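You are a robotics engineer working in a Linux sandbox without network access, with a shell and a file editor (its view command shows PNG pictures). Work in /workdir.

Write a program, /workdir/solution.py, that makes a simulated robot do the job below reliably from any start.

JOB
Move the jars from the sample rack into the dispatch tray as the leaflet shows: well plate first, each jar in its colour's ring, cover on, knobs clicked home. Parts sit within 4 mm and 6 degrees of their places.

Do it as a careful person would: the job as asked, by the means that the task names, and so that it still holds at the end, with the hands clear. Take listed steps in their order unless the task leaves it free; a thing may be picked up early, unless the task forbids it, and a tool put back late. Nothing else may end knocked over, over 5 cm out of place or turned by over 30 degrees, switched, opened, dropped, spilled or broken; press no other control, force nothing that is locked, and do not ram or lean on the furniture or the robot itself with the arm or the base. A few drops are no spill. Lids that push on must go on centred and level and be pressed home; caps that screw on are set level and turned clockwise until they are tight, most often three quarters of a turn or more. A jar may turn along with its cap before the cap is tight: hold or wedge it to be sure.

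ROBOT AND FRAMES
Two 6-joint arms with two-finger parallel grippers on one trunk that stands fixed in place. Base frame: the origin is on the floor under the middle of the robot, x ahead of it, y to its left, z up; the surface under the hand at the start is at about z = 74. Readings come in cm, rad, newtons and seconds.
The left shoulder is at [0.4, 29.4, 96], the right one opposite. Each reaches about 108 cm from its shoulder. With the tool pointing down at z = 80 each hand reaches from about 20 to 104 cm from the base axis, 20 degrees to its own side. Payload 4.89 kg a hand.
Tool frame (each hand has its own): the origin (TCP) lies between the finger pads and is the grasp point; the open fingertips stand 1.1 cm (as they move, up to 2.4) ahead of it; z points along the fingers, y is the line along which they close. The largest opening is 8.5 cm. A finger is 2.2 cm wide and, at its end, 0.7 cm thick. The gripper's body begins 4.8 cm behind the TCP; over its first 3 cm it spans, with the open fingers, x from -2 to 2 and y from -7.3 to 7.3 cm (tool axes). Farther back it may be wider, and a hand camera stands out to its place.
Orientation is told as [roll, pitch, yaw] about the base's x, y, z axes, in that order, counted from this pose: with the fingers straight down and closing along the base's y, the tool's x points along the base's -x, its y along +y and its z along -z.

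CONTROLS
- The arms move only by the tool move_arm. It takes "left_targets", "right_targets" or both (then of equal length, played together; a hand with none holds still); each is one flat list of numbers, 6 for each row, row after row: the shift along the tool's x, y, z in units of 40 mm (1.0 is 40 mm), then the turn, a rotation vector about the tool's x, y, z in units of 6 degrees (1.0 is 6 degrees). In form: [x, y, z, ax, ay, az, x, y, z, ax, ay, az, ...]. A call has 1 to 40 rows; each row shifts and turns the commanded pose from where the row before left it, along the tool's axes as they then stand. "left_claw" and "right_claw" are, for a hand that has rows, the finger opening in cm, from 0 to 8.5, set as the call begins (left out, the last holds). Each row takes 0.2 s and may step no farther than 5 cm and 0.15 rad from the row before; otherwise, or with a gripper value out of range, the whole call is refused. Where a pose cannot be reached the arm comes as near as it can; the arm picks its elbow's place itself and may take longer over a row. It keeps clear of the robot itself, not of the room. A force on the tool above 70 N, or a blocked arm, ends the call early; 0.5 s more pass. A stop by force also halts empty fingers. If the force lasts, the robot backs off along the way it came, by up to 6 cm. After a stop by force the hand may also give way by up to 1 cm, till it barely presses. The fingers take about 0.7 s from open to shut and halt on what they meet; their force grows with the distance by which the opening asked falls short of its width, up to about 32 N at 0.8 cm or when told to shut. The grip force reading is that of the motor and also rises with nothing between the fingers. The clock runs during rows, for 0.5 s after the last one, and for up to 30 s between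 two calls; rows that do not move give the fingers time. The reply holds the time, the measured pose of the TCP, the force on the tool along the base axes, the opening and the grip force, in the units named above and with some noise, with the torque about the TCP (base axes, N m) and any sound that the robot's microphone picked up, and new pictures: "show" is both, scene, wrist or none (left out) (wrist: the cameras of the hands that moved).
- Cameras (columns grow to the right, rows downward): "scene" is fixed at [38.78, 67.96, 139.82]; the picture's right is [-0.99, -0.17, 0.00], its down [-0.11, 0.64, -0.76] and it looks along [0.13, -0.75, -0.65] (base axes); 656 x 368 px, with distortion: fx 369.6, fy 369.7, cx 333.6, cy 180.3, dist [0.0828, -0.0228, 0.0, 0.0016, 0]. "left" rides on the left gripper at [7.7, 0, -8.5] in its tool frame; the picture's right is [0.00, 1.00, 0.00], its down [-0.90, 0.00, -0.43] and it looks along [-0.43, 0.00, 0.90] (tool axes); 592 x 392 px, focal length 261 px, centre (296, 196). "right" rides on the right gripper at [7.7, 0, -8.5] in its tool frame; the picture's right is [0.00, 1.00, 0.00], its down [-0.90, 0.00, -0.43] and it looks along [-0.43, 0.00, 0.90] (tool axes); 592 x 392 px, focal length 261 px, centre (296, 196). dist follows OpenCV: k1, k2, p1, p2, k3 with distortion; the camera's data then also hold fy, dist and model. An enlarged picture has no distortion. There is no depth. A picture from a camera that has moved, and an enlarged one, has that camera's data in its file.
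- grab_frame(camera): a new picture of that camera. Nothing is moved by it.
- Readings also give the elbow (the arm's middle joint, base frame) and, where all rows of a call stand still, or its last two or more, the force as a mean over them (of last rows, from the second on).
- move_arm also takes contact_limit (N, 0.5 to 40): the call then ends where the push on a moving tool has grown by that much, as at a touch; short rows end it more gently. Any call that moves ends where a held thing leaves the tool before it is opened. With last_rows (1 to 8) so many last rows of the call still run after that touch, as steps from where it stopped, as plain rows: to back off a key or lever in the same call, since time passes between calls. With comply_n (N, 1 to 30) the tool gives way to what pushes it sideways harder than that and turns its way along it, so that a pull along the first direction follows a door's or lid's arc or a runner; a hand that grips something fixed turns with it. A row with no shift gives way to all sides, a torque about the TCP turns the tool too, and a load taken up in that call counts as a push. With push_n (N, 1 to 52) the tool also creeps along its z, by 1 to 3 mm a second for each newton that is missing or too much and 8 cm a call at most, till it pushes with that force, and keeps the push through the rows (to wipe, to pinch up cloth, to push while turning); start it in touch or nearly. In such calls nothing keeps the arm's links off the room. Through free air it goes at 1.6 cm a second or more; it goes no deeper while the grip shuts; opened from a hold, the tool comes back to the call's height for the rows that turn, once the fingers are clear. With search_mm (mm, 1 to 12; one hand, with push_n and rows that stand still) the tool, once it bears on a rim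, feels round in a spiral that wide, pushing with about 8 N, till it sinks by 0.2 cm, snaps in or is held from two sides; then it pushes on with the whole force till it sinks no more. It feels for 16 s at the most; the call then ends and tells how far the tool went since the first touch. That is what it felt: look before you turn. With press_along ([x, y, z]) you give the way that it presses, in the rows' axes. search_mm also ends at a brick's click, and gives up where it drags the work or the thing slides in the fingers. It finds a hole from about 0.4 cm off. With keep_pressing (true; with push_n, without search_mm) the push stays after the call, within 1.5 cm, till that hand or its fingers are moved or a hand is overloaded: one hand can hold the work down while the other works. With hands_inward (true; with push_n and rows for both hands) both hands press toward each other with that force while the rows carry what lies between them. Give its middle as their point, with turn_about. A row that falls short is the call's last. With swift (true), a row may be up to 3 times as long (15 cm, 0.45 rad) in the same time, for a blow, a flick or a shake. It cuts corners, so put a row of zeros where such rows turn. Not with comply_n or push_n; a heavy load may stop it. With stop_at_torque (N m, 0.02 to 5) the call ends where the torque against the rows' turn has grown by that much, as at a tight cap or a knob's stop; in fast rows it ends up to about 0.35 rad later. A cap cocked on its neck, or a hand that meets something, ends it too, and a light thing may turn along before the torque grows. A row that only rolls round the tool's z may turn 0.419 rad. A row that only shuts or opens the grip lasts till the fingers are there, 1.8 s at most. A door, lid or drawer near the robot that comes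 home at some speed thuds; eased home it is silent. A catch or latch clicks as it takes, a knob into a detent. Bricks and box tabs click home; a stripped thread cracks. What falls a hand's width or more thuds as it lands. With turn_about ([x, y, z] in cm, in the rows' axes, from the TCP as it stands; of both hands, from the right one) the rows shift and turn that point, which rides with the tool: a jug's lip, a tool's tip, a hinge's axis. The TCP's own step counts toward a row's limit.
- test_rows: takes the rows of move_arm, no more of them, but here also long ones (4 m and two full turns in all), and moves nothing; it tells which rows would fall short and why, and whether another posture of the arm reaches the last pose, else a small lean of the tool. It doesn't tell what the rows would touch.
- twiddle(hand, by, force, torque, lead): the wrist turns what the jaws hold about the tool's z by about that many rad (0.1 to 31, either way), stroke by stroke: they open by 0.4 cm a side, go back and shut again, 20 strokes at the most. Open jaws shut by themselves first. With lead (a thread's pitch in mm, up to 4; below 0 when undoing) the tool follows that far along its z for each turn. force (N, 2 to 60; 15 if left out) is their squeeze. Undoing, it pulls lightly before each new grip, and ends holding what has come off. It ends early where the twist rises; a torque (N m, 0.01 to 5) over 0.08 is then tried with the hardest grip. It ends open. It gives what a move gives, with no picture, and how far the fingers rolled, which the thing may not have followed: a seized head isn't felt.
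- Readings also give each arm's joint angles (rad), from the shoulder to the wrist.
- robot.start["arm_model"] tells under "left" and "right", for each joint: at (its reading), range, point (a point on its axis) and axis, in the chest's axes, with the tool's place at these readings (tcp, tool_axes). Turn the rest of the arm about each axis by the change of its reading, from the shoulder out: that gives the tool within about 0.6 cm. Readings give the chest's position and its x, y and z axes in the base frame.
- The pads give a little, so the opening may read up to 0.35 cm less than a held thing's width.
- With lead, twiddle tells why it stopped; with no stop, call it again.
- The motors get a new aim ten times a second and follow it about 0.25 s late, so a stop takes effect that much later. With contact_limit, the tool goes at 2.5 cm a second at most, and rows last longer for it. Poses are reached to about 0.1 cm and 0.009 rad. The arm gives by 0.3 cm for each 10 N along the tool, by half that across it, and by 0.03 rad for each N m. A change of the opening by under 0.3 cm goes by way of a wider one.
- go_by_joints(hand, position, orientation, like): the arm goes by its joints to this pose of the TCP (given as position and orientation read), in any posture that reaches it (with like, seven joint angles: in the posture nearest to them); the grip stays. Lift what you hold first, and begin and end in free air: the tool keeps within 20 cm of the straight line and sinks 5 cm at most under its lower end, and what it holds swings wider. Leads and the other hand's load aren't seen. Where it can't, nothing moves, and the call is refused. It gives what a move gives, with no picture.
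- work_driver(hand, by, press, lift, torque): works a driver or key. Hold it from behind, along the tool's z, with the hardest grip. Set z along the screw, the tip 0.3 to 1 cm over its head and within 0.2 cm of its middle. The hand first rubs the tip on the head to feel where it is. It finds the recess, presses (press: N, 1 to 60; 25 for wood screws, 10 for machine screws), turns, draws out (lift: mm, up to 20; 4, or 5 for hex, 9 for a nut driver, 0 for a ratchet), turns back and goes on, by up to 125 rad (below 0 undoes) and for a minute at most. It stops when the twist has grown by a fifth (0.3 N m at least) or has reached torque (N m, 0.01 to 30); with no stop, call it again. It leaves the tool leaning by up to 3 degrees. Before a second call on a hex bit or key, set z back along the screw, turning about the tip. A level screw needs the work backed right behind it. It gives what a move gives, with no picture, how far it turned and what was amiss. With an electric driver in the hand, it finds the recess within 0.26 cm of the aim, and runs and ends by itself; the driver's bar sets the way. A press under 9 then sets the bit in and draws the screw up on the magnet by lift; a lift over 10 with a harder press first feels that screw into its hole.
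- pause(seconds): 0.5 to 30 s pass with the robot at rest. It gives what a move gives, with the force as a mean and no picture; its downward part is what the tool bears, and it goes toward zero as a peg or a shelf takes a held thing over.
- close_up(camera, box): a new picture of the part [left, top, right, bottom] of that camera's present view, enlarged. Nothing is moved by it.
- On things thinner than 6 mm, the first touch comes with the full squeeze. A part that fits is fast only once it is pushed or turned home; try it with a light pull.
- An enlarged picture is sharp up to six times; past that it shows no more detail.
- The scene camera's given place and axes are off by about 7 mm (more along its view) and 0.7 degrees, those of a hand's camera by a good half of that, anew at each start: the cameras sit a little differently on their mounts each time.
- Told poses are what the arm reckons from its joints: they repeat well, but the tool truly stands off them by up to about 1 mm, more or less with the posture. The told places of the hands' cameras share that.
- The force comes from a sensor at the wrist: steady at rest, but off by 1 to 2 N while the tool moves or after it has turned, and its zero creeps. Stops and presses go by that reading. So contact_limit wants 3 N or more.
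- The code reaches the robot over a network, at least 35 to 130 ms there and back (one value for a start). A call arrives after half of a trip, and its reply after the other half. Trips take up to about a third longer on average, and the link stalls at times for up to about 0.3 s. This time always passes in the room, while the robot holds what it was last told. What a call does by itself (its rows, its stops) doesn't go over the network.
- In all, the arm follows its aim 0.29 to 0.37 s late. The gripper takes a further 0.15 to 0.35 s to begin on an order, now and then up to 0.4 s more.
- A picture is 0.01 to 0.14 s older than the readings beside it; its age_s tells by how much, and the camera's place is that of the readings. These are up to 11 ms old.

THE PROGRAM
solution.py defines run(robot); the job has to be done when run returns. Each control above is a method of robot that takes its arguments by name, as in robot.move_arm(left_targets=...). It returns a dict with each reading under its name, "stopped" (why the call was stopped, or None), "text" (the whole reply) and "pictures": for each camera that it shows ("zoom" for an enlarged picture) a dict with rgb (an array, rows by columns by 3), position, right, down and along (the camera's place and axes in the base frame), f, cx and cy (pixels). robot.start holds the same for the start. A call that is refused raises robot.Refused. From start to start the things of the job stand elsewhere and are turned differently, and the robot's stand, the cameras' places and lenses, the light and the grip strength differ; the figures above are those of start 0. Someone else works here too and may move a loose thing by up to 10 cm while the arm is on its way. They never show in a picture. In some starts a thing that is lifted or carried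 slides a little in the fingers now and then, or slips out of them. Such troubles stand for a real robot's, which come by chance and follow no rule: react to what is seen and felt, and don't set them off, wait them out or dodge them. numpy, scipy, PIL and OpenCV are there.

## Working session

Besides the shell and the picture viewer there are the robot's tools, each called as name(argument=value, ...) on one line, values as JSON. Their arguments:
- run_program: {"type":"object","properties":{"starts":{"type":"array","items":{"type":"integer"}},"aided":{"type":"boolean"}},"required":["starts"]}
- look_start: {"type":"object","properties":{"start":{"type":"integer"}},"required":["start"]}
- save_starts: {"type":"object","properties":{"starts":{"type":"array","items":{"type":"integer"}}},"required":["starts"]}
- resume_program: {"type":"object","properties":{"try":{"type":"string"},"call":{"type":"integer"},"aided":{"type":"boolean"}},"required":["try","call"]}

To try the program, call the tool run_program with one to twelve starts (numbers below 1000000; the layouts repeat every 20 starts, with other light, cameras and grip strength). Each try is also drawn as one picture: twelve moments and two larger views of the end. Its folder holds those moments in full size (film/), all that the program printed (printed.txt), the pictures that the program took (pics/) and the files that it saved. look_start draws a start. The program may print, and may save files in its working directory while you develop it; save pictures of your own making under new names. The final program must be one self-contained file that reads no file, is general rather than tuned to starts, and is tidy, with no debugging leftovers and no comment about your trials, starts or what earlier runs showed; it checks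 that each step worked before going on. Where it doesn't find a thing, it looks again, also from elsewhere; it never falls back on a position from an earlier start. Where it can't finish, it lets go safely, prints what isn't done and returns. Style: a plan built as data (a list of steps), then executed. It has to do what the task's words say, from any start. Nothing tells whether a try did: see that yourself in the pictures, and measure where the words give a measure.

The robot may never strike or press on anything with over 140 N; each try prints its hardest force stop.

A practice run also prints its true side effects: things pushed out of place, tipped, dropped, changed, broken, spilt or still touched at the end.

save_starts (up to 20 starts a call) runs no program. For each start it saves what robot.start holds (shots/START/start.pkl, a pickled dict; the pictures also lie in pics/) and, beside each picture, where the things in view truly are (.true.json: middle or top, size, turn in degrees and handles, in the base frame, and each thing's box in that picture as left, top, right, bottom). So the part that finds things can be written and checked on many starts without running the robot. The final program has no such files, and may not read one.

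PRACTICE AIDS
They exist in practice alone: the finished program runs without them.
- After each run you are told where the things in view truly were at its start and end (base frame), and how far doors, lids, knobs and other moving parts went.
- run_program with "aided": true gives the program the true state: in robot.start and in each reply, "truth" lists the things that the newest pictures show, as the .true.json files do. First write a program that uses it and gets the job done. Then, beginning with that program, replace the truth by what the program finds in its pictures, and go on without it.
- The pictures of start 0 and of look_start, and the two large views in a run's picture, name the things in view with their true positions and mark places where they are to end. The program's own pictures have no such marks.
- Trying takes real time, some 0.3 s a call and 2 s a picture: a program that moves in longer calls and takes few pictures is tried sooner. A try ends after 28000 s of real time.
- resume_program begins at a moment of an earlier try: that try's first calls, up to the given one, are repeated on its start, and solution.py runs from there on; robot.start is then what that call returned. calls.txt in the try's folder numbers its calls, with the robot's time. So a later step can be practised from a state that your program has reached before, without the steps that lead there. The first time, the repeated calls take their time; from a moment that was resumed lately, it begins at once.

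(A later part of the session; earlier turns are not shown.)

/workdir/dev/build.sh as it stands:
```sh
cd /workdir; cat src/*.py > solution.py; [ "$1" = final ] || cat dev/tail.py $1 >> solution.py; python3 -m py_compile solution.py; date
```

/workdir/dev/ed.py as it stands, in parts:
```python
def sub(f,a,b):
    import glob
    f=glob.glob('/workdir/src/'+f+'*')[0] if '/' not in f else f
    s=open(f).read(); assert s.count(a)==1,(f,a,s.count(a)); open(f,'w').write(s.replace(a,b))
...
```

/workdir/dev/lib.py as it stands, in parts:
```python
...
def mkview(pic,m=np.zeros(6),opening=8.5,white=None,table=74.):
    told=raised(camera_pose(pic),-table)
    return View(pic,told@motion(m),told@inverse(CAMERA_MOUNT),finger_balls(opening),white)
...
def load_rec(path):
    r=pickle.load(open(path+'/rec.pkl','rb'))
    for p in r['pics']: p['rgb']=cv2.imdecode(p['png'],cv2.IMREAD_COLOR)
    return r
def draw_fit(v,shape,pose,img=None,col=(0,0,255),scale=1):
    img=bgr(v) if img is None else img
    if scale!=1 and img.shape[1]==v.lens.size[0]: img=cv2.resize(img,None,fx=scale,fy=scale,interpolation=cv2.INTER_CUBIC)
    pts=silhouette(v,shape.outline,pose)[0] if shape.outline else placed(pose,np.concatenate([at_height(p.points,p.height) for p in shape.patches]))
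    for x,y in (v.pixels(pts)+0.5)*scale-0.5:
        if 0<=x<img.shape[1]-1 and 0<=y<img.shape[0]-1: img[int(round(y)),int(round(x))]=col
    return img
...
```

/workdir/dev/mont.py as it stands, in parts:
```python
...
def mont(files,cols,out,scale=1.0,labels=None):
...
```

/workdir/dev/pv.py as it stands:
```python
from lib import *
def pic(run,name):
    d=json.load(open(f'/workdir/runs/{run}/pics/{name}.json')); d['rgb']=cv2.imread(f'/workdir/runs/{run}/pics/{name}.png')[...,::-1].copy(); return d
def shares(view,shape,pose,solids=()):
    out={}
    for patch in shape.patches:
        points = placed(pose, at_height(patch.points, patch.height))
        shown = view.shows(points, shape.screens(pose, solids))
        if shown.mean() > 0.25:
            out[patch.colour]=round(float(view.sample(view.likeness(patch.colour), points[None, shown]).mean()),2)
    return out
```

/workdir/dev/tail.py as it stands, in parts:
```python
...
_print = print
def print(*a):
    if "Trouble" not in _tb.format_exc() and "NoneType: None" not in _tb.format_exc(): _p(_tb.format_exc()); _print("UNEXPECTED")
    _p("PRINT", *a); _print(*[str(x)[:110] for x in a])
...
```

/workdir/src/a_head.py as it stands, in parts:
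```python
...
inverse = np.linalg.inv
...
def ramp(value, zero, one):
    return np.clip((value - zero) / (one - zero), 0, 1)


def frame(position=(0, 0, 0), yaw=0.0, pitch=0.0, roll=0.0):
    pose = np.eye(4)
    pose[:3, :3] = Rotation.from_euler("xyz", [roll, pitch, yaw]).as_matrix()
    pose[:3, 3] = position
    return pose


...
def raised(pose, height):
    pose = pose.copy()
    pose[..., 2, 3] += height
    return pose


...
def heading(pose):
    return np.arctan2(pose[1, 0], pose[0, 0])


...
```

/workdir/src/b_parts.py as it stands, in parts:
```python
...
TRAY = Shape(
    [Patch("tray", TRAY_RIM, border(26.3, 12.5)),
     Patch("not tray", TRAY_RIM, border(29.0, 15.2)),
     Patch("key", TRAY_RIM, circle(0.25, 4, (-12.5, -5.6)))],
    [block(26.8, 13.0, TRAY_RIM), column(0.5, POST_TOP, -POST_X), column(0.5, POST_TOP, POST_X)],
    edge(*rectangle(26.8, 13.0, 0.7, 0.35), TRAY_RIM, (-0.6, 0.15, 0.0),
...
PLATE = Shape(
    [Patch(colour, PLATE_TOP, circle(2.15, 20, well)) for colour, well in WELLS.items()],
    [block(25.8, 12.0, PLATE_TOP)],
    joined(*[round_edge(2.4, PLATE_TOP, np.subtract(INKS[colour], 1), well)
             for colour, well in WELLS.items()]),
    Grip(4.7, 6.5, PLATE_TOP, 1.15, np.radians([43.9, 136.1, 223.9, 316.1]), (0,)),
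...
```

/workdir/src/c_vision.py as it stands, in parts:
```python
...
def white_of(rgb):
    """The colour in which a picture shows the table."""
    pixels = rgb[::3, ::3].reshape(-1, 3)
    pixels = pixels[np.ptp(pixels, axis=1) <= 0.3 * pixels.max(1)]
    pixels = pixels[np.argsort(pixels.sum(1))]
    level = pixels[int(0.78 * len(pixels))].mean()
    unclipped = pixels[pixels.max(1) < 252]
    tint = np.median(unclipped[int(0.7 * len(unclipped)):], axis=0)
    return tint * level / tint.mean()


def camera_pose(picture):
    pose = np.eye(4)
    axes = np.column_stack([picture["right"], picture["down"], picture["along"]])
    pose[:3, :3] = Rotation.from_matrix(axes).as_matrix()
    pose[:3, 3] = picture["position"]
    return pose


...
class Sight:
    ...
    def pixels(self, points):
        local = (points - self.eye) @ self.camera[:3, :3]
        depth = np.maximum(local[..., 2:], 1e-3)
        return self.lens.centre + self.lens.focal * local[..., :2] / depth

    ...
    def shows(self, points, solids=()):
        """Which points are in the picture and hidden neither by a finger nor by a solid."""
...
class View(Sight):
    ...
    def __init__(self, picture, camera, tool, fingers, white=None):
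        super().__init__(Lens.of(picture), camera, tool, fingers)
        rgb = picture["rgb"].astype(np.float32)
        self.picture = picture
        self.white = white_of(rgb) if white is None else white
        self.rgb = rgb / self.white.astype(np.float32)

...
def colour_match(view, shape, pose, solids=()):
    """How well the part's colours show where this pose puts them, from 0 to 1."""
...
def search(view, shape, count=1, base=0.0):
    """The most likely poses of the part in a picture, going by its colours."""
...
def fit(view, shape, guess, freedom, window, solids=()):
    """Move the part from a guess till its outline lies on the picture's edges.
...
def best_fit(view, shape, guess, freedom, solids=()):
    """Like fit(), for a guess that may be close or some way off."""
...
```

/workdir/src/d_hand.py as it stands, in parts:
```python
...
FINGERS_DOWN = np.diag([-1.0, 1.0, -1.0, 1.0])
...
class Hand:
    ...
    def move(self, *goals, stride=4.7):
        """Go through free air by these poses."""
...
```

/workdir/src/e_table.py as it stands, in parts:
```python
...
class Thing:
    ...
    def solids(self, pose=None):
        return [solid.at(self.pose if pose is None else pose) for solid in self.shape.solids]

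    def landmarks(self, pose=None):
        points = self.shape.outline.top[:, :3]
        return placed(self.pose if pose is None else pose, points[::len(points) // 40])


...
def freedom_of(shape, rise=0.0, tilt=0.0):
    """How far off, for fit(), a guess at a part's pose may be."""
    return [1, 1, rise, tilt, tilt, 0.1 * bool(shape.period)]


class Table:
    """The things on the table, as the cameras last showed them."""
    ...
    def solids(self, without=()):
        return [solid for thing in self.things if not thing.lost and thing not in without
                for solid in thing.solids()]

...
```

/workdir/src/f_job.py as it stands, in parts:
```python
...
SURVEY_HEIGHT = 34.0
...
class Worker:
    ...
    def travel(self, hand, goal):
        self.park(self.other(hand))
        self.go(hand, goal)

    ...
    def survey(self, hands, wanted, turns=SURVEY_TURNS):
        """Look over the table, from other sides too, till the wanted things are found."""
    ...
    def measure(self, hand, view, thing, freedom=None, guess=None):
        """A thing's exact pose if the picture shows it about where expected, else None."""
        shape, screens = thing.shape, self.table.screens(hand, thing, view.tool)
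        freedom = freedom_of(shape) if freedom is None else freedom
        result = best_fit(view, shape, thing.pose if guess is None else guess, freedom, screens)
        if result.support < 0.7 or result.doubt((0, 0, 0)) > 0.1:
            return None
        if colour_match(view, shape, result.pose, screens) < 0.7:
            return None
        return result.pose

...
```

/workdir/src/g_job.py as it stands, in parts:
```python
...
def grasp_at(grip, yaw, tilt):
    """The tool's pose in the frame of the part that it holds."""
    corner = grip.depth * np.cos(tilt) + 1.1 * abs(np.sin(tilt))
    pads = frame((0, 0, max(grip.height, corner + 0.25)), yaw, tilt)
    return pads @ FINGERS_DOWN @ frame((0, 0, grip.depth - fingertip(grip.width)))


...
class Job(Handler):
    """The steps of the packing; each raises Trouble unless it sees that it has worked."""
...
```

```bash
cd /workdir/dev && python3 - <<'E'
from pv import *
import os
for run in ['032_start122','031_start118']:
    fs=sorted(glob.glob(f'../runs/{run}/pics/*.png'))[:44]
    for f in fs:
        im=cv2.imread(f)[...,::-1].astype(np.float32)
        try: w=white_of(im).mean()
        except Exception: w=0
        print(f.split('/')[-1][:-4],im.shape[:2],'w %.0f mean %.0f lin %.3f med %.0f dark %.0f clip %.2f'%(w,im.mean(),((im/255)**2.2).mean(),np.median(im),np.percentile(im.mean(2),3),(im.max(2)>252).mean()),end=' | ')
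    print()
E
```

```text
000_left (392, 592) w 246 mean 174 lin 0.533 med 188 dark 41 clip 0.35 | 000_right (392, 592) w 211 mean 154 lin 0.395 med 160 dark 35 clip 0.01 | 000_scene (368, 656) w 212 mean 152 lin 0.382 med 156 dark 41 clip 0.02 | 006_left (392, 592) w 247 mean 167 lin 0.490 med 174 dark 35 clip 0.29 | 009_left (392, 592) w 234 mean 160 lin 0.452 med 165 dark 35 clip 0.20 | 011_left (392, 592) w 245 mean 173 lin 0.526 med 187 dark 40 clip 0.35 | 014_left (392, 592) w 250 mean 186 lin 0.606 med 222 dark 44 clip 0.47 | 016_left (392, 592) w 244 mean 172 lin 0.510 med 181 dark 39 clip 0.30 | 019_zoom (392, 592) w 212 mean 167 lin 0.451 med 183 dark 56 clip 0.03 | 021_zoom (392, 592) w 213 mean 171 lin 0.463 med 183 dark 83 clip 0.03 | 024_zoom (392, 592) w 210 mean 159 lin 0.416 med 173 dark 46 clip 0.03 | 027_zoom (392, 592) w 229 mean 183 lin 0.537 med 193 dark 82 clip 0.19 | 029_zoom (392, 592) w 229 mean 183 lin 0.533 med 193 dark 92 clip 0.17 | 032_left (392, 592) w 244 mean 172 lin 0.531 med 197 dark 34 clip 0.38 | 036_left (392, 592) w 236 mean 177 lin 0.533 med 193 dark 34 clip 0.25 | 038_left (392, 592) w 238 mean 173 lin 0.520 med 188 dark 33 clip 0.27 | 041_left (392, 592) w 235 mean 176 lin 0.530 med 192 dark 34 clip 0.25 | 043_left (392, 592) w 236 mean 171 lin 0.508 med 186 dark 32 clip 0.25 | 046_left (392, 592) w 235 mean 176 lin 0.526 med 191 dark 34 clip 0.24 | 048_left (392, 592) w 233 mean 168 lin 0.491 med 182 dark 31 clip 0.21 | 050_left (392, 592) w 235 mean 176 lin 0.527 med 192 dark 34 clip 0.24 | 053_left (392, 592) w 246 mean 182 lin 0.573 med 201 dark 36 clip 0.33 | 055_left (392, 592) w 220 mean 165 lin 0.460 med 178 dark 31 clip 0.11 | 059_left (392, 592) w 218 mean 158 lin 0.437 med 177 dark 31 clip 0.10 | 065_left (392, 592)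 w 245 mean 166 lin 0.507 med 194 dark 34 clip 0.33 | 066_left (392, 592) w 245 mean 166 lin 0.506 med 194 dark 34 clip 0.33 | 070_left (392, 592) w 230 mean 160 lin 0.468 med 191 dark 30 clip 0.17 | 074_left (392, 592) w 228 mean 171 lin 0.512 med 199 dark 33 clip 0.15 | 077_left (392, 592) w 249 mean 192 lin 0.639 med 228 dark 41 clip 0.51 | 079_left (392, 592) w 244 mean 184 lin 0.594 med 214 dark 30 clip 0.43 | 081_left (392, 592) w 246 mean 179 lin 0.575 med 209 dark 35 clip 0.42 | 084_left (392, 592) w 249 mean 179 lin 0.582 med 213 dark 36 clip 0.44 | 086_left (392, 592) w 247 mean 180 lin 0.582 med 211 dark 35 clip 0.43 | 088_left (392, 592) w 245 mean 174 lin 0.553 med 204 dark 34 clip 0.41 | 091_left (392, 592) w 235 mean 169 lin 0.510 med 193 dark 32 clip 0.23 | 093_left (392, 592) w 244 mean 173 lin 0.547 med 202 dark 33 clip 0.40 | 095_left (392, 592) w 247 mean 180 lin 0.582 med 211 dark 36 clip 0.43 | 098_left (392, 592) w 238 mean 168 lin 0.512 med 194 dark 31 clip 0.31 | 100_left (392, 592) w 239 mean 173 lin 0.533 med 198 dark 33 clip 0.30 | 102_left (392, 592) w 244 mean 173 lin 0.547 med 202 dark 33 clip 0.40 | 105_left (392, 592) w 247 mean 180 lin 0.581 med 211 dark 35 clip 0.43 | 107_left (392, 592) w 245 mean 174 lin 0.550 med 203 dark 34 clip 0.40 | 109_left (392, 592) w 241 mean 174 lin 0.542 med 201 dark 33 clip 0.33 | 111_left (392, 592) w 246 mean 175 lin 0.560 med 206 dark 34 clip 0.41 | 
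000_left (392, 592) w 230 mean 153 lin 0.415 med 157 dark 35 clip 0.05 | 000_right (392, 592) w 202 mean 136 lin 0.308 med 140 dark 35 clip 0.00 | 000_scene (368, 656) w 223 mean 151 lin 0.391 med 155 dark 50 clip 0.06 | 006_left (392, 592) w 234 mean 162 lin 0.469 med 168 dark 32 clip 0.14 | 009_left (392, 592) w 234 mean 153 lin 0.417 med 157 dark 36 clip 0.15 | 011_left (392, 592) w 242 mean 165 lin 0.480 med 178 dark 38 clip 0.23 | 014_left (392, 592) w 244 mean 168 lin 0.502 med 177 dark 39 clip 0.28 | 016_left (392, 592) w 235 mean 169 lin 0.501 med 195 dark 37 clip 0.16 | 019_zoom (392, 592) w 224 mean 181 lin 0.523 med 199 dark 73 clip 0.03 | 021_zoom (392, 592) w 234 mean 190 lin 0.574 med 206 dark 90 clip 0.13 | 024_zoom (392, 592) w 211 mean 162 lin 0.423 med 174 dark 46 clip 0.03 | 027_zoom (392, 592) w 215 mean 162 lin 0.438 med 179 dark 41 clip 0.03 | 029_zoom (392, 592) w 242 mean 196 lin 0.620 med 216 dark 80 clip 0.37 | 032_left (392, 592) w 247 mean 156 lin 0.449 med 163 dark 36 clip 0.25 | 036_left (392, 592) w 225 mean 164 lin 0.464 med 178 dark 31 clip 0.12 | 039_left (392, 592) w 233 mean 165 lin 0.489 med 190 dark 34 clip 0.16 | 047_left (392, 592) w 223 mean 148 lin 0.402 med 165 dark 26 clip 0.06 | 048_left (392, 592) w 222 mean 148 lin 0.399 med 165 dark 26 clip 0.05 | 052_left (392, 592) w 222 mean 146 lin 0.392 med 167 dark 30 clip 0.09 | 057_left (392, 592) w 244 mean 172 lin 0.535 med 196 dark 31 clip 0.36 | 060_left (392, 592) w 238 mean 174 lin 0.542 med 212 dark 31 clip 0.18 | 064_zoom (392, 592) w 184 mean 139 lin 0.307 med 142 dark 42 clip 0.00 | 066_zoom (392, 592) w 168 mean 134 lin 0.275 med 139 dark 39 clip 0.00 | 068_zoom (392, 592) w 176 mean 127 lin 0.266 med 135 dark 29 clip 0.00 | 071_zoom (392, 592) w 159 mean 113 lin 0.207 med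 121 dark 26 clip 0.00 | 073_zoom (392, 592) w 183 mean 144 lin 0.323 med 147 dark 43 clip 0.00 | 075_right (392, 592) w 219 mean 164 lin 0.453 med 185 dark 33 clip 0.01 | 078_right (392, 592) w 200 mean 145 lin 0.352 med 152 dark 33 clip 0.00 | 080_right (392, 592) w 217 mean 161 lin 0.434 med 169 dark 35 clip 0.05 | 084_right (392, 592) w 181 mean 139 lin 0.317 med 155 dark 24 clip 0.00 | 085_zoom (392, 592) w 155 mean 120 lin 0.226 med 133 dark 48 clip 0.00 | 089_zoom (392, 592) w 142 mean 90 lin 0.143 med 91 dark 28 clip 0.00 | 093_right (392, 592) w 198 mean 144 lin 0.355 med 172 dark 30 clip 0.00 | 094_zoom (392, 592) w 169 mean 93 lin 0.168 med 79 dark 25 clip 0.00 | 098_zoom (392, 592) w 136 mean 78 lin 0.113 med 68 dark 24 clip 0.00 | 101_right (392, 592) w 206 mean 150 lin 0.389 med 178 dark 31 clip 0.01 | 104_right (392, 592) w 197 mean 132 lin 0.310 med 154 dark 23 clip 0.00 | 105_zoom (392, 592) w 169 mean 144 lin 0.328 med 152 dark 53 clip 0.00 | 108_zoom (392, 592) w 159 mean 102 lin 0.181 med 99 dark 29 clip 0.00 | 113_right (392, 592) w 205 mean 151 lin 0.391 med 177 dark 30 clip 0.00 | 114_zoom (392, 592) w 161 mean 89 lin 0.149 med 75 dark 23 clip 0.00 | 117_zoom (392, 592) w 157 mean 98 lin 0.176 med 90 dark 32 clip 0.00 | 120_right (392, 592) w 200 mean 145 lin 0.360 med 166 dark 30 clip 0.00 | 123_right (392, 592) w 194 mean 133 lin 0.312 med 149 dark 30 clip 0.01 | 
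```

```bash
cd /workdir && cat > dev/x6.py <<'E'
def _run(robot):
    job = Job(robot); hand = job.left
    for each in job.hands:
        each.move(raised(each.aim, max(SURVEY_HEIGHT - each.aim[2, 3], 0)))
    job.survey([hand], [job.table.leaflet, job.table.tray, job.table.plate])
    for goal in [frame((58, 2, 34)), frame((70, -8, 24), -0.6), frame((73.8, -12.7, 9.5), -0.6)]:
        job.travel(hand, goal @ FINGERS_DOWN)
        robot.grab_frame(camera="left")
        for box in ([0, 0, 592, 392], [0, 0, 592, 230], [236, 196, 356, 392], [150, 0, 442, 193]):
            try: robot.close_up(camera="left", box=box)
            except Exception as e: _print(box, e)
        robot.grab_frame(camera="left")
E
bash dev/build.sh dev/x6.py
```

```text
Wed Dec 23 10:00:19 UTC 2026
```

run_program(starts=[122], aided=true)

```text
start 122: the program ran to its end; ended at 51 s after 34 calls; force stops 0; side effects: none; picture: runs/033_start122/film.png
truly, at the start (base frame, cm): dispatch tray middle [52.7, 20.6, 77.6], turned 177.0 degrees; well plate middle [76.9, 38.6, 74.7], turned 3.0 degrees; red powder jar middle [63.2, -13.8, 76.6], turned -33.0 degrees; orange powder jar middle [74.1, 11.0, 76.6], turned -41.0 degrees; yellow powder jar middle [84.8, -7.2, 77.0], turned 1.0 degrees; green powder jar middle [103.3, -13.3, 76.6], turned 141.0 degrees; blue powder jar middle [47.7, -11.9, 76.6], turned 156.0 degrees; purple powder jar middle [79.3, -7.2, 77.0], turned -22.0 degrees; pink powder jar middle [73.8, -12.7, 77.0], turned -137.0 degrees; black powder jar middle [92.4, -14.4, 76.6], turned 136.0 degrees; jar cover middle [83.9, 12.9, 75.3], turned -87.0 degrees; press knob middle [63.9, 10.0, 74.9], turned -91.0 degrees; press knob middle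 [54.2, -7.2, 74.9], turned 48.0 degrees; teal t-shirt middle [71.9, -33.6, 78.6], its own corners (two of the hem, then the upper outer ends) [[81.7, -37.9, 74.2], [78.5, -36.0, 74.1], [81.5, -29.6, 77.1], [81.5, -31.1, 74.4]], the middle of its top edge [66.0, -31.5, 81.9], 12% lying open; sample rack middle [76.5, -10.0, 74.8], turned 0.0 degrees
truly, at the end (base frame, cm): dispatch tray middle [52.7, 20.6, 77.6], turned 177.0 degrees; well plate middle [76.9, 38.6, 74.7], turned 3.0 degrees; red powder jar middle [63.2, -13.8, 76.6], turned -33.0 degrees; orange powder jar middle [74.1, 11.0, 76.6], turned -41.0 degrees; yellow powder jar middle [84.8, -7.2, 77.0], turned 1.0 degrees; green powder jar middle [103.3, -13.3, 76.6], turned 141.0 degrees; blue powder jar middle [47.7, -11.9, 76.6], turned 156.0 degrees; purple powder jar middle [79.3, -7.2, 77.0], turned -22.0 degrees; pink powder jar middle [73.8, -12.7, 77.0], turned -137.0 degrees; black powder jar middle [92.4, -14.4, 76.6], turned 136.0 degrees; jar cover middle [83.9, 12.9, 75.3], turned -87.0 degrees; press knob middle [63.9, 10.0, 74.9], turned -91.0 degrees; press knob middle [54.2, -7.2, 74.9], turned 48.0 degrees; sample rack middle [76.5, -10.0, 74.8], turned 0.0 degrees; teal t-shirt middle [71.9, -33.6, 78.6], its own corners (two of the hem, then the upper outer ends) [[81.7, -37.9, 74.2], [78.5, -36.0, 74.1], [81.5, -29.6, 77.1], [81.5, -31.1, 74.4]], the middle of its top edge [66.0, -31.5, 81.9], 12% lying open; leaflet middle [102.2, 14.4, 87.3], turned -88.0 degrees
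cpu 18 s, 23 pictures, 188 MB
```

```bash
cd /workdir/dev && python3 - <<'E'
from pv import *
r=load_rec('../runs/033_start122')
ims=[];L=[]
for p in r['pics'][5:]:
    im=p['rgb'].astype(np.float32)
    print(p['n'],p['kind'],im.shape,'f %.1f c %.1f %.1f'%(p['f'],p['cx'],p['cy']),white_of(im).round(),'mean %.0f clip %.2f'%(im.mean(),(im.max(2)>252).mean()))
    ims.append(p['rgb'][...,::-1].copy());L.append(p['n'])
k=[0,2,4,6,8,9,12,14,15]
mont([ims[i] for i in k],3,'../view/ex.png',0.72,[L[i] for i in k])
E
```

```text
15 grab_frame (392, 592, 3) f 261.4 c 296.0 196.0 [261. 242. 214.] mean 174 clip 0.32
16 close_up (392, 592, 3) f 261.4 c 296.0 196.0 [251. 233. 206.] mean 165 clip 0.15
17 close_up (392, 592, 3) f 261.4 c 296.0 196.0 [246. 227. 201.] mean 161 clip 0.09
18 close_up (392, 592, 3) f 522.8 c 296.0 0.0 [261. 240. 213.] mean 166 clip 0.26
19 close_up (392, 592, 3) f 530.0 c 296.0 397.4 [239. 222. 197.] mean 184 clip 0.02
20 grab_frame (392, 592, 3) f 261.4 c 296.0 196.0 [265. 245. 217.] mean 177 clip 0.38
22 grab_frame (392, 592, 3) f 261.4 c 296.0 196.0 [276. 254. 224.] mean 192 clip 0.45
23 close_up (392, 592, 3) f 261.4 c 296.0 196.0 [265. 244. 216.] mean 178 clip 0.32
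24 close_up (392, 592, 3) f 261.4 c 296.0 196.0 [257. 236. 209.] mean 171 clip 0.21
25 close_up (392, 592, 3) f 522.8 c 296.0 0.0 [246. 226. 199.] mean 154 clip 0.09
26 close_up (392, 592, 3) f 530.0 c 296.0 397.4 [267. 245. 217.] mean 204 clip 0.40
27 grab_frame (392, 592, 3) f 261.4 c 296.0 196.0 [270. 248. 219.] mean 183 clip 0.36
29 grab_frame (392, 592, 3) f 261.4 c 296.0 196.0 [244. 224. 198.] mean 149 clip 0.11
30 close_up (392, 592, 3) f 261.4 c 296.0 196.0 [242. 223. 198.] mean 148 clip 0.08
31 close_up (392, 592, 3) f 261.4 c 296.0 196.0 [237. 219. 192.] mean 144 clip 0.07
32 close_up (392, 592, 3) f 522.8 c 296.0 0.0 [206. 190. 168.] mean 123 clip 0.00
33 close_up (392, 592, 3) f 530.0 c 296.0 397.4 [219. 202. 178.] mean 132 clip 0.02
34 grab_frame (392, 592, 3) f 261.4 c 296.0 196.0 [236. 217. 192.] mean 144 clip 0.07
```

View /workdir/view/ex.png

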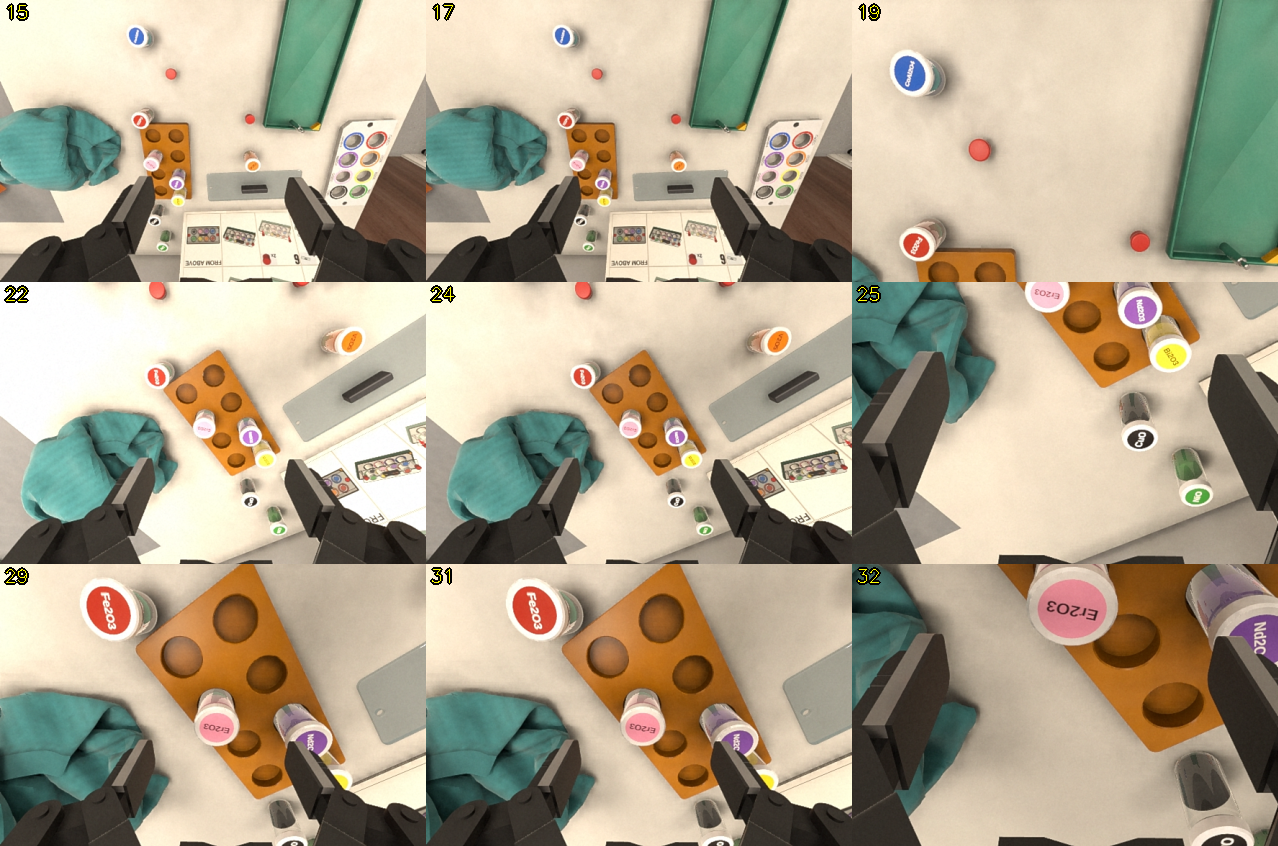

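```bash
cd /workdir/dev && python3 - <<'E'
from pv import *
T=Table()
true=frame((48.6,31.5,0),np.radians(-88))
ims=[]
for n in ['050_left','052_left','055_left','057_left','065_left','068_left','077_left','080_left','089_left','096_left','099_left']:
    p=pic('032_start124',n); v=mkview(p,opening=4.6)
    best=None
    for yaw in PLATE.grip.yaws:
        g=v.tool@inverse(grasp_at(PLATE.grip,yaw,0)); r=best_fit(v,PLATE,g,freedom_of(PLATE,1,0.1))
        if best is None or r.support>best.support: best=r
    scr=T.plate.solids(best.pose) if best.support>0.6 else []
    print(n,'held sup %.2f'%best.support,'true shown %.2f'%v.shows(T.tray.landmarks(true),scr).mean(),shares(v,TRAY,true,scr))
    for pose in search(v,TRAY,2):
        r=fit(v,TRAY,pose,freedom_of(TRAY,1,0.01),0.5,scr)
        print('   ',pose[:2,3],np.degrees(heading(pose)).round(),'->',r.pose[:3,3],'sup %.2f shown %.2f cm %.2f'%(r.support,r.shown,colour_match(v,TRAY,r.pose,scr)))
    ims.append(draw_fit(v,TRAY,true))
mont(ims,4,'../view/t124.png',0.55)
E
```

```text
050_left held sup 1.00 true shown 0.43 {'tray': 0.66, 'not tray': 0.61}
    [48.743 18.026] 93.0 -> [48.715 19.819  0.324] sup 0.66 shown 0.80 cm 0.64
    [48.823 16.852] 93.0 -> [48.948 15.352  0.361] sup 0.56 shown 0.79 cm 0.84
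052_left held sup 1.00 true shown 0.68 {'tray': 0.58, 'not tray': 0.78}
    [48.801 17.868] 93.0 -> [48.62  19.481  0.116] sup 0.66 shown 1.00 cm 0.61
    [48.84  16.889] 93.0 -> [48.871 15.093  0.185] sup 0.50 shown 1.00 cm 0.71
055_left held sup 1.00 true shown 0.00 {}
    [55.952 24.72 ] -19.0 -> [55.952 24.72   0.   ] sup 0.00 shown 0.00 cm 0.00
    [56.911 27.327] 4.0 -> [56.911 27.327  0.   ] sup 0.00 shown 0.00 cm 0.00
057_left held sup 1.00 true shown 0.20 {}
    [48.223 16.346] 94.0 -> [48.757 16.319  2.321] sup 0.49 shown 0.48 cm 0.71
    [48.481 14.375] 93.0 -> [48.844 14.856  0.352] sup 0.45 shown 0.54 cm 0.75
065_left held sup 1.00 true shown 0.05 {}
    [48.114 18.504] 91.0 -> [48.114 18.504  0.   ] sup 0.00 shown 0.00 cm 0.00
    [48.152 17.831] 92.0 -> [48.152 17.831  0.   ] sup 0.00 shown 0.00 cm 0.00
068_left held sup 1.00 true shown 0.30 {'tray': 0.65, 'not tray': 0.54}
    [48.216 23.932] -87.0 -> [48.322 23.943  0.104] sup 0.97 shown 0.48 cm 0.97
    [46.07  22.506] -69.0 -> [48.301 23.941  0.129] sup 0.92 shown 0.45 cm 0.97
077_left held sup 1.00 true shown 0.00 {}
    [48.776 22.402] 67.0 -> [48.776 22.402  0.   ] sup 0.00 shown 0.00 cm 0.00
    [42.57  23.164] 91.0 -> [42.57  23.164  0.   ] sup 0.00 shown 0.00 cm 0.00
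080_left held sup 1.00 true shown 0.00 {}
    [43.851 24.162] 44.0 -> [43.851 24.162  0.   ] sup 0.00 shown 0.00 cm 0.00
    [54.554 23.56 ] -45.0 -> [54.554 23.56   0.   ] sup 0.00 shown 0.00 cm 0.00
089_left held sup 1.00 true shown 0.00 {}
    [ 32.033 -46.312] -78.0 -> [ 32.033 -46.312   0.   ] sup 0.00 shown 0.00 cm 0.00
    [52.372  4.014] 136.0 -> [52.372  4.014  0.   ] sup 0.00 shown 0.00 cm 0.00
096_left held sup 0.15 true shown 0.95 {'tray': 0.67, 'not tray': 1.0, 'key': 0.04}
    [48.299 30.879] -88.0 -> [48.289 30.622 -0.052] sup 0.79 shown 0.98 cm 0.69
    [48.614 18.272] 91.0 -> [48.483 18.212 -0.126] sup 0.40 shown 0.92 cm 0.78
099_left held sup 0.20 true shown 1.00 {'tray': 0.46, 'not tray': 1.0, 'key': 0.81}
    [47.954 31.018] -90.0 -> [48.296 30.802 -0.269] sup 0.81 shown 1.00 cm 0.89
    [48.095 18.651] 90.0 -> [48.477 19.432 -0.285] sup 0.46 shown 1.00 cm 0.44
```

View /workdir/view/t124.png

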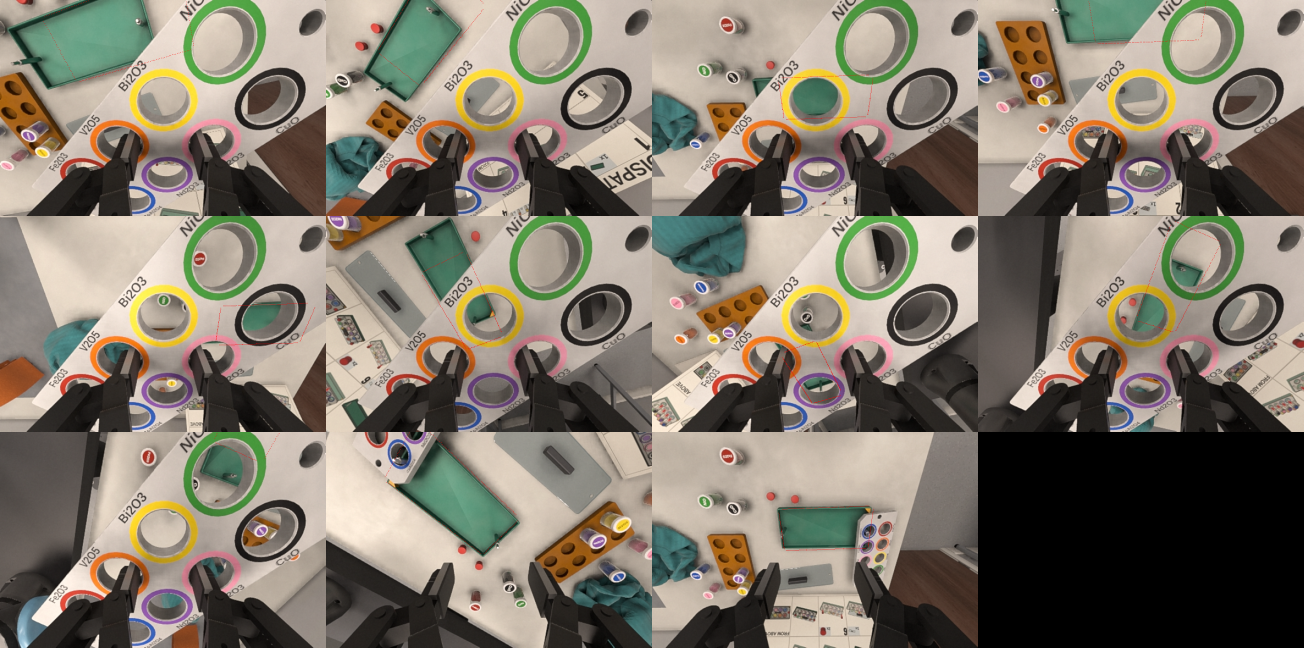

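```bash
cd /workdir && cp -r src /tmp/src_v3 && cat dev/ed.py dev/x5.py && cd dev && python3 - <<'E'
from ed import *
# highlights
sub('c','''    unclipped = pixels[pixels.max(1) < 252]
    tint = np.median(unclipped[int(0.7 * len(unclipped)):], axis=0)
    return tint * level / tint.mean()
''','''    unclipped = pixels[pixels.max(1) < 252]
    tint = np.median(unclipped[int(0.7 * len(unclipped)):], axis=0)
    return tint * level / tint.mean()


def balanced(rgb, white):
    """Colours relative to white; where a channel is overexposed, it is taken as the strongest."""
    colours, clipped = rgb / white.astype(np.float32), ramp(rgb, 244, 251)
    strongest = colours.max(2, keepdims=True)
    colours += clipped * (strongest - colours)
    return colours + clipped * np.minimum(np.ptp(colours, axis=2, keepdims=True), 0.1)
''')
sub('c','self.rgb = rgb / self.white.astype(np.float32)','self.rgb = balanced(rgb, self.white)')
sub('f','if colour_match(view, shape, result.pose, screens) < 0.7:','if colour_match(view, shape, result.pose, screens) < shape.certainty:')
E
python3 - <<'E'
from pv import *
ims=[]
for n,base in [('009_left',0),('036_left',0),('038_left',0),('055_left',0),('074_left',.7),('077_left',.7),('079_left',.7),('081_left',.7),('084_left',.7)]:
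    p=pic('032_start122',n); v=mkview(p,opening=6.5); print(v.rgb.dtype,end=' ')
    ims.append((v.rgb*190).clip(0,255).astype(np.uint8)[...,::-1].copy())
    g=search(v,PLATE,1,base)
    if not g: print(n,'no search'); continue
    r=best_fit(v,PLATE,g[0],freedom_of(PLATE,1,0.05))
    print(n,'white',v.white.round(),'sup %.2f'%r.support,r.pose[:3,3],'cm %.2f'%colour_match(v,PLATE,r.pose),shares(v,PLATE,r.pose))
r=load_rec('../runs/033_start122')
for p in r['pics']:
    if p['n'] in (15,22): ims.append((mkview(p).rgb*190).clip(0,255).astype(np.uint8)[...,::-1].copy())
mont([ims[i] for i in (0,4,5,7,9,10)],3,'../view/ex.png',0.72)
E
```

```text
def sub(f,a,b):
    import glob
    f=glob.glob('/workdir/src/'+f+'*')[0] if '/' not in f else f
    s=open(f).read(); assert s.count(a)==1,(f,a,s.count(a)); open(f,'w').write(s.replace(a,b))
def cut(f,a,b,new):
    import glob
    f=glob.glob('/workdir/src/'+f+'*')[0]; s=open(f).read(); i=s.index(a); j=s.index(b,i) if b else len(s)
    open(f,'w').write(s[:i]+new+s[j:])
_lu = Job.line_up
_todo = {"well plate": (2, 8), "red jar": (3, 8), "yellow jar": (8, 1), "black jar": (-8, 0), "green jar": (-1.5, 2.6), "cover": (3, 7), "knob": (4, 6)}
def _lu2(s, hand, seat):
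    goal = _lu(s, hand, seat); d = _todo.pop(hand.held.name, None)
    if d:
        k = 1 if s.table.leaflet.pose[0, 3] < 80 else -0.55
        M = frame((d[0] * k, d[1] * k, 0)); _p("FAKE MOVE", d, k)
        s.table.put(s.table.tray, M @ s.table.tray.pose); goal = M @ goal
    return goal
Job.line_up = _lu2
float32 009_left white [256. 236. 209.] sup 0.88 [77.426 38.862  0.042] cm 0.78 {'red': 0.97, 'orange': 0.58, 'yellow': 0.86, 'green': 0.57, 'blue': 1.0, 'purple': 1.0, 'pink': 0.91, 'black': 0.55}
float32 036_left white [258. 238. 212.] sup 0.95 [76.998 37.953 -0.07 ] cm 0.96 {'red': 0.87, 'orange': 1.0, 'yellow': 1.0, 'green': 1.0, 'blue': 0.82, 'purple': 1.0, 'pink': 1.0, 'black': 1.0}
float32 038_left white [258. 240. 215.] sup 0.99 [76.963 37.837 -0.059] cm 1.00 {'red': 1.0, 'orange': 0.99, 'yellow': 1.0, 'green': 1.0, 'blue': 1.0, 'purple': 1.0, 'pink': 1.0, 'black': 1.0}
float32 055_left white [240. 222. 197.] sup 0.96 [76.982 37.93  -0.063] cm 0.96 {'red': 0.87, 'orange': 1.0, 'yellow': 1.0, 'green': 1.0, 'blue': 0.8, 'purple': 1.0, 'pink': 1.0, 'black': 1.0}
float32 074_left white [249. 231. 205.] sup 0.99 [52.503 20.914  0.622] cm 1.00 {'red': 1.0, 'orange': 1.0, 'yellow': 1.0, 'green': 1.0, 'blue': 1.0, 'purple': 1.0, 'pink': 1.0, 'black': 1.0}
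float32 077_left white [269. 251. 226.] sup 0.88 [53.121 20.135  0.559] cm 0.61 {'red': 1.0, 'orange': 0.96, 'yellow': 0.99, 'green': 1.0, 'blue': 1.0, 'purple': 1.0, 'pink': 0.0, 'black': 1.0}
float32 079_left white [266. 246. 219.] sup 0.91 [53.178 20.277  0.812] cm 0.92 {'red': 0.79, 'orange': 0.69, 'yellow': 0.99, 'green': 0.99, 'blue': 0.97, 'purple': 1.0, 'pink': 0.98, 'black': 1.0}
float32 081_left white [266. 248. 224.] sup 0.99 [53.128 20.039  0.628] cm 0.99 {'red': 1.0, 'orange': 1.0, 'yellow': 1.0, 'green': 1.0, 'blue': 1.0, 'purple': 1.0, 'pink': 0.94, 'black': 1.0}
float32 084_left white [268. 251. 227.] sup 0.90 [53.142 19.979  0.627] cm 0.85 {'red': 1.0, 'orange': 0.88, 'yellow': 1.0, 'green': 1.0, 'blue': 1.0, 'purple': 1.0, 'pink': 0.3, 'black': 1.0}
```

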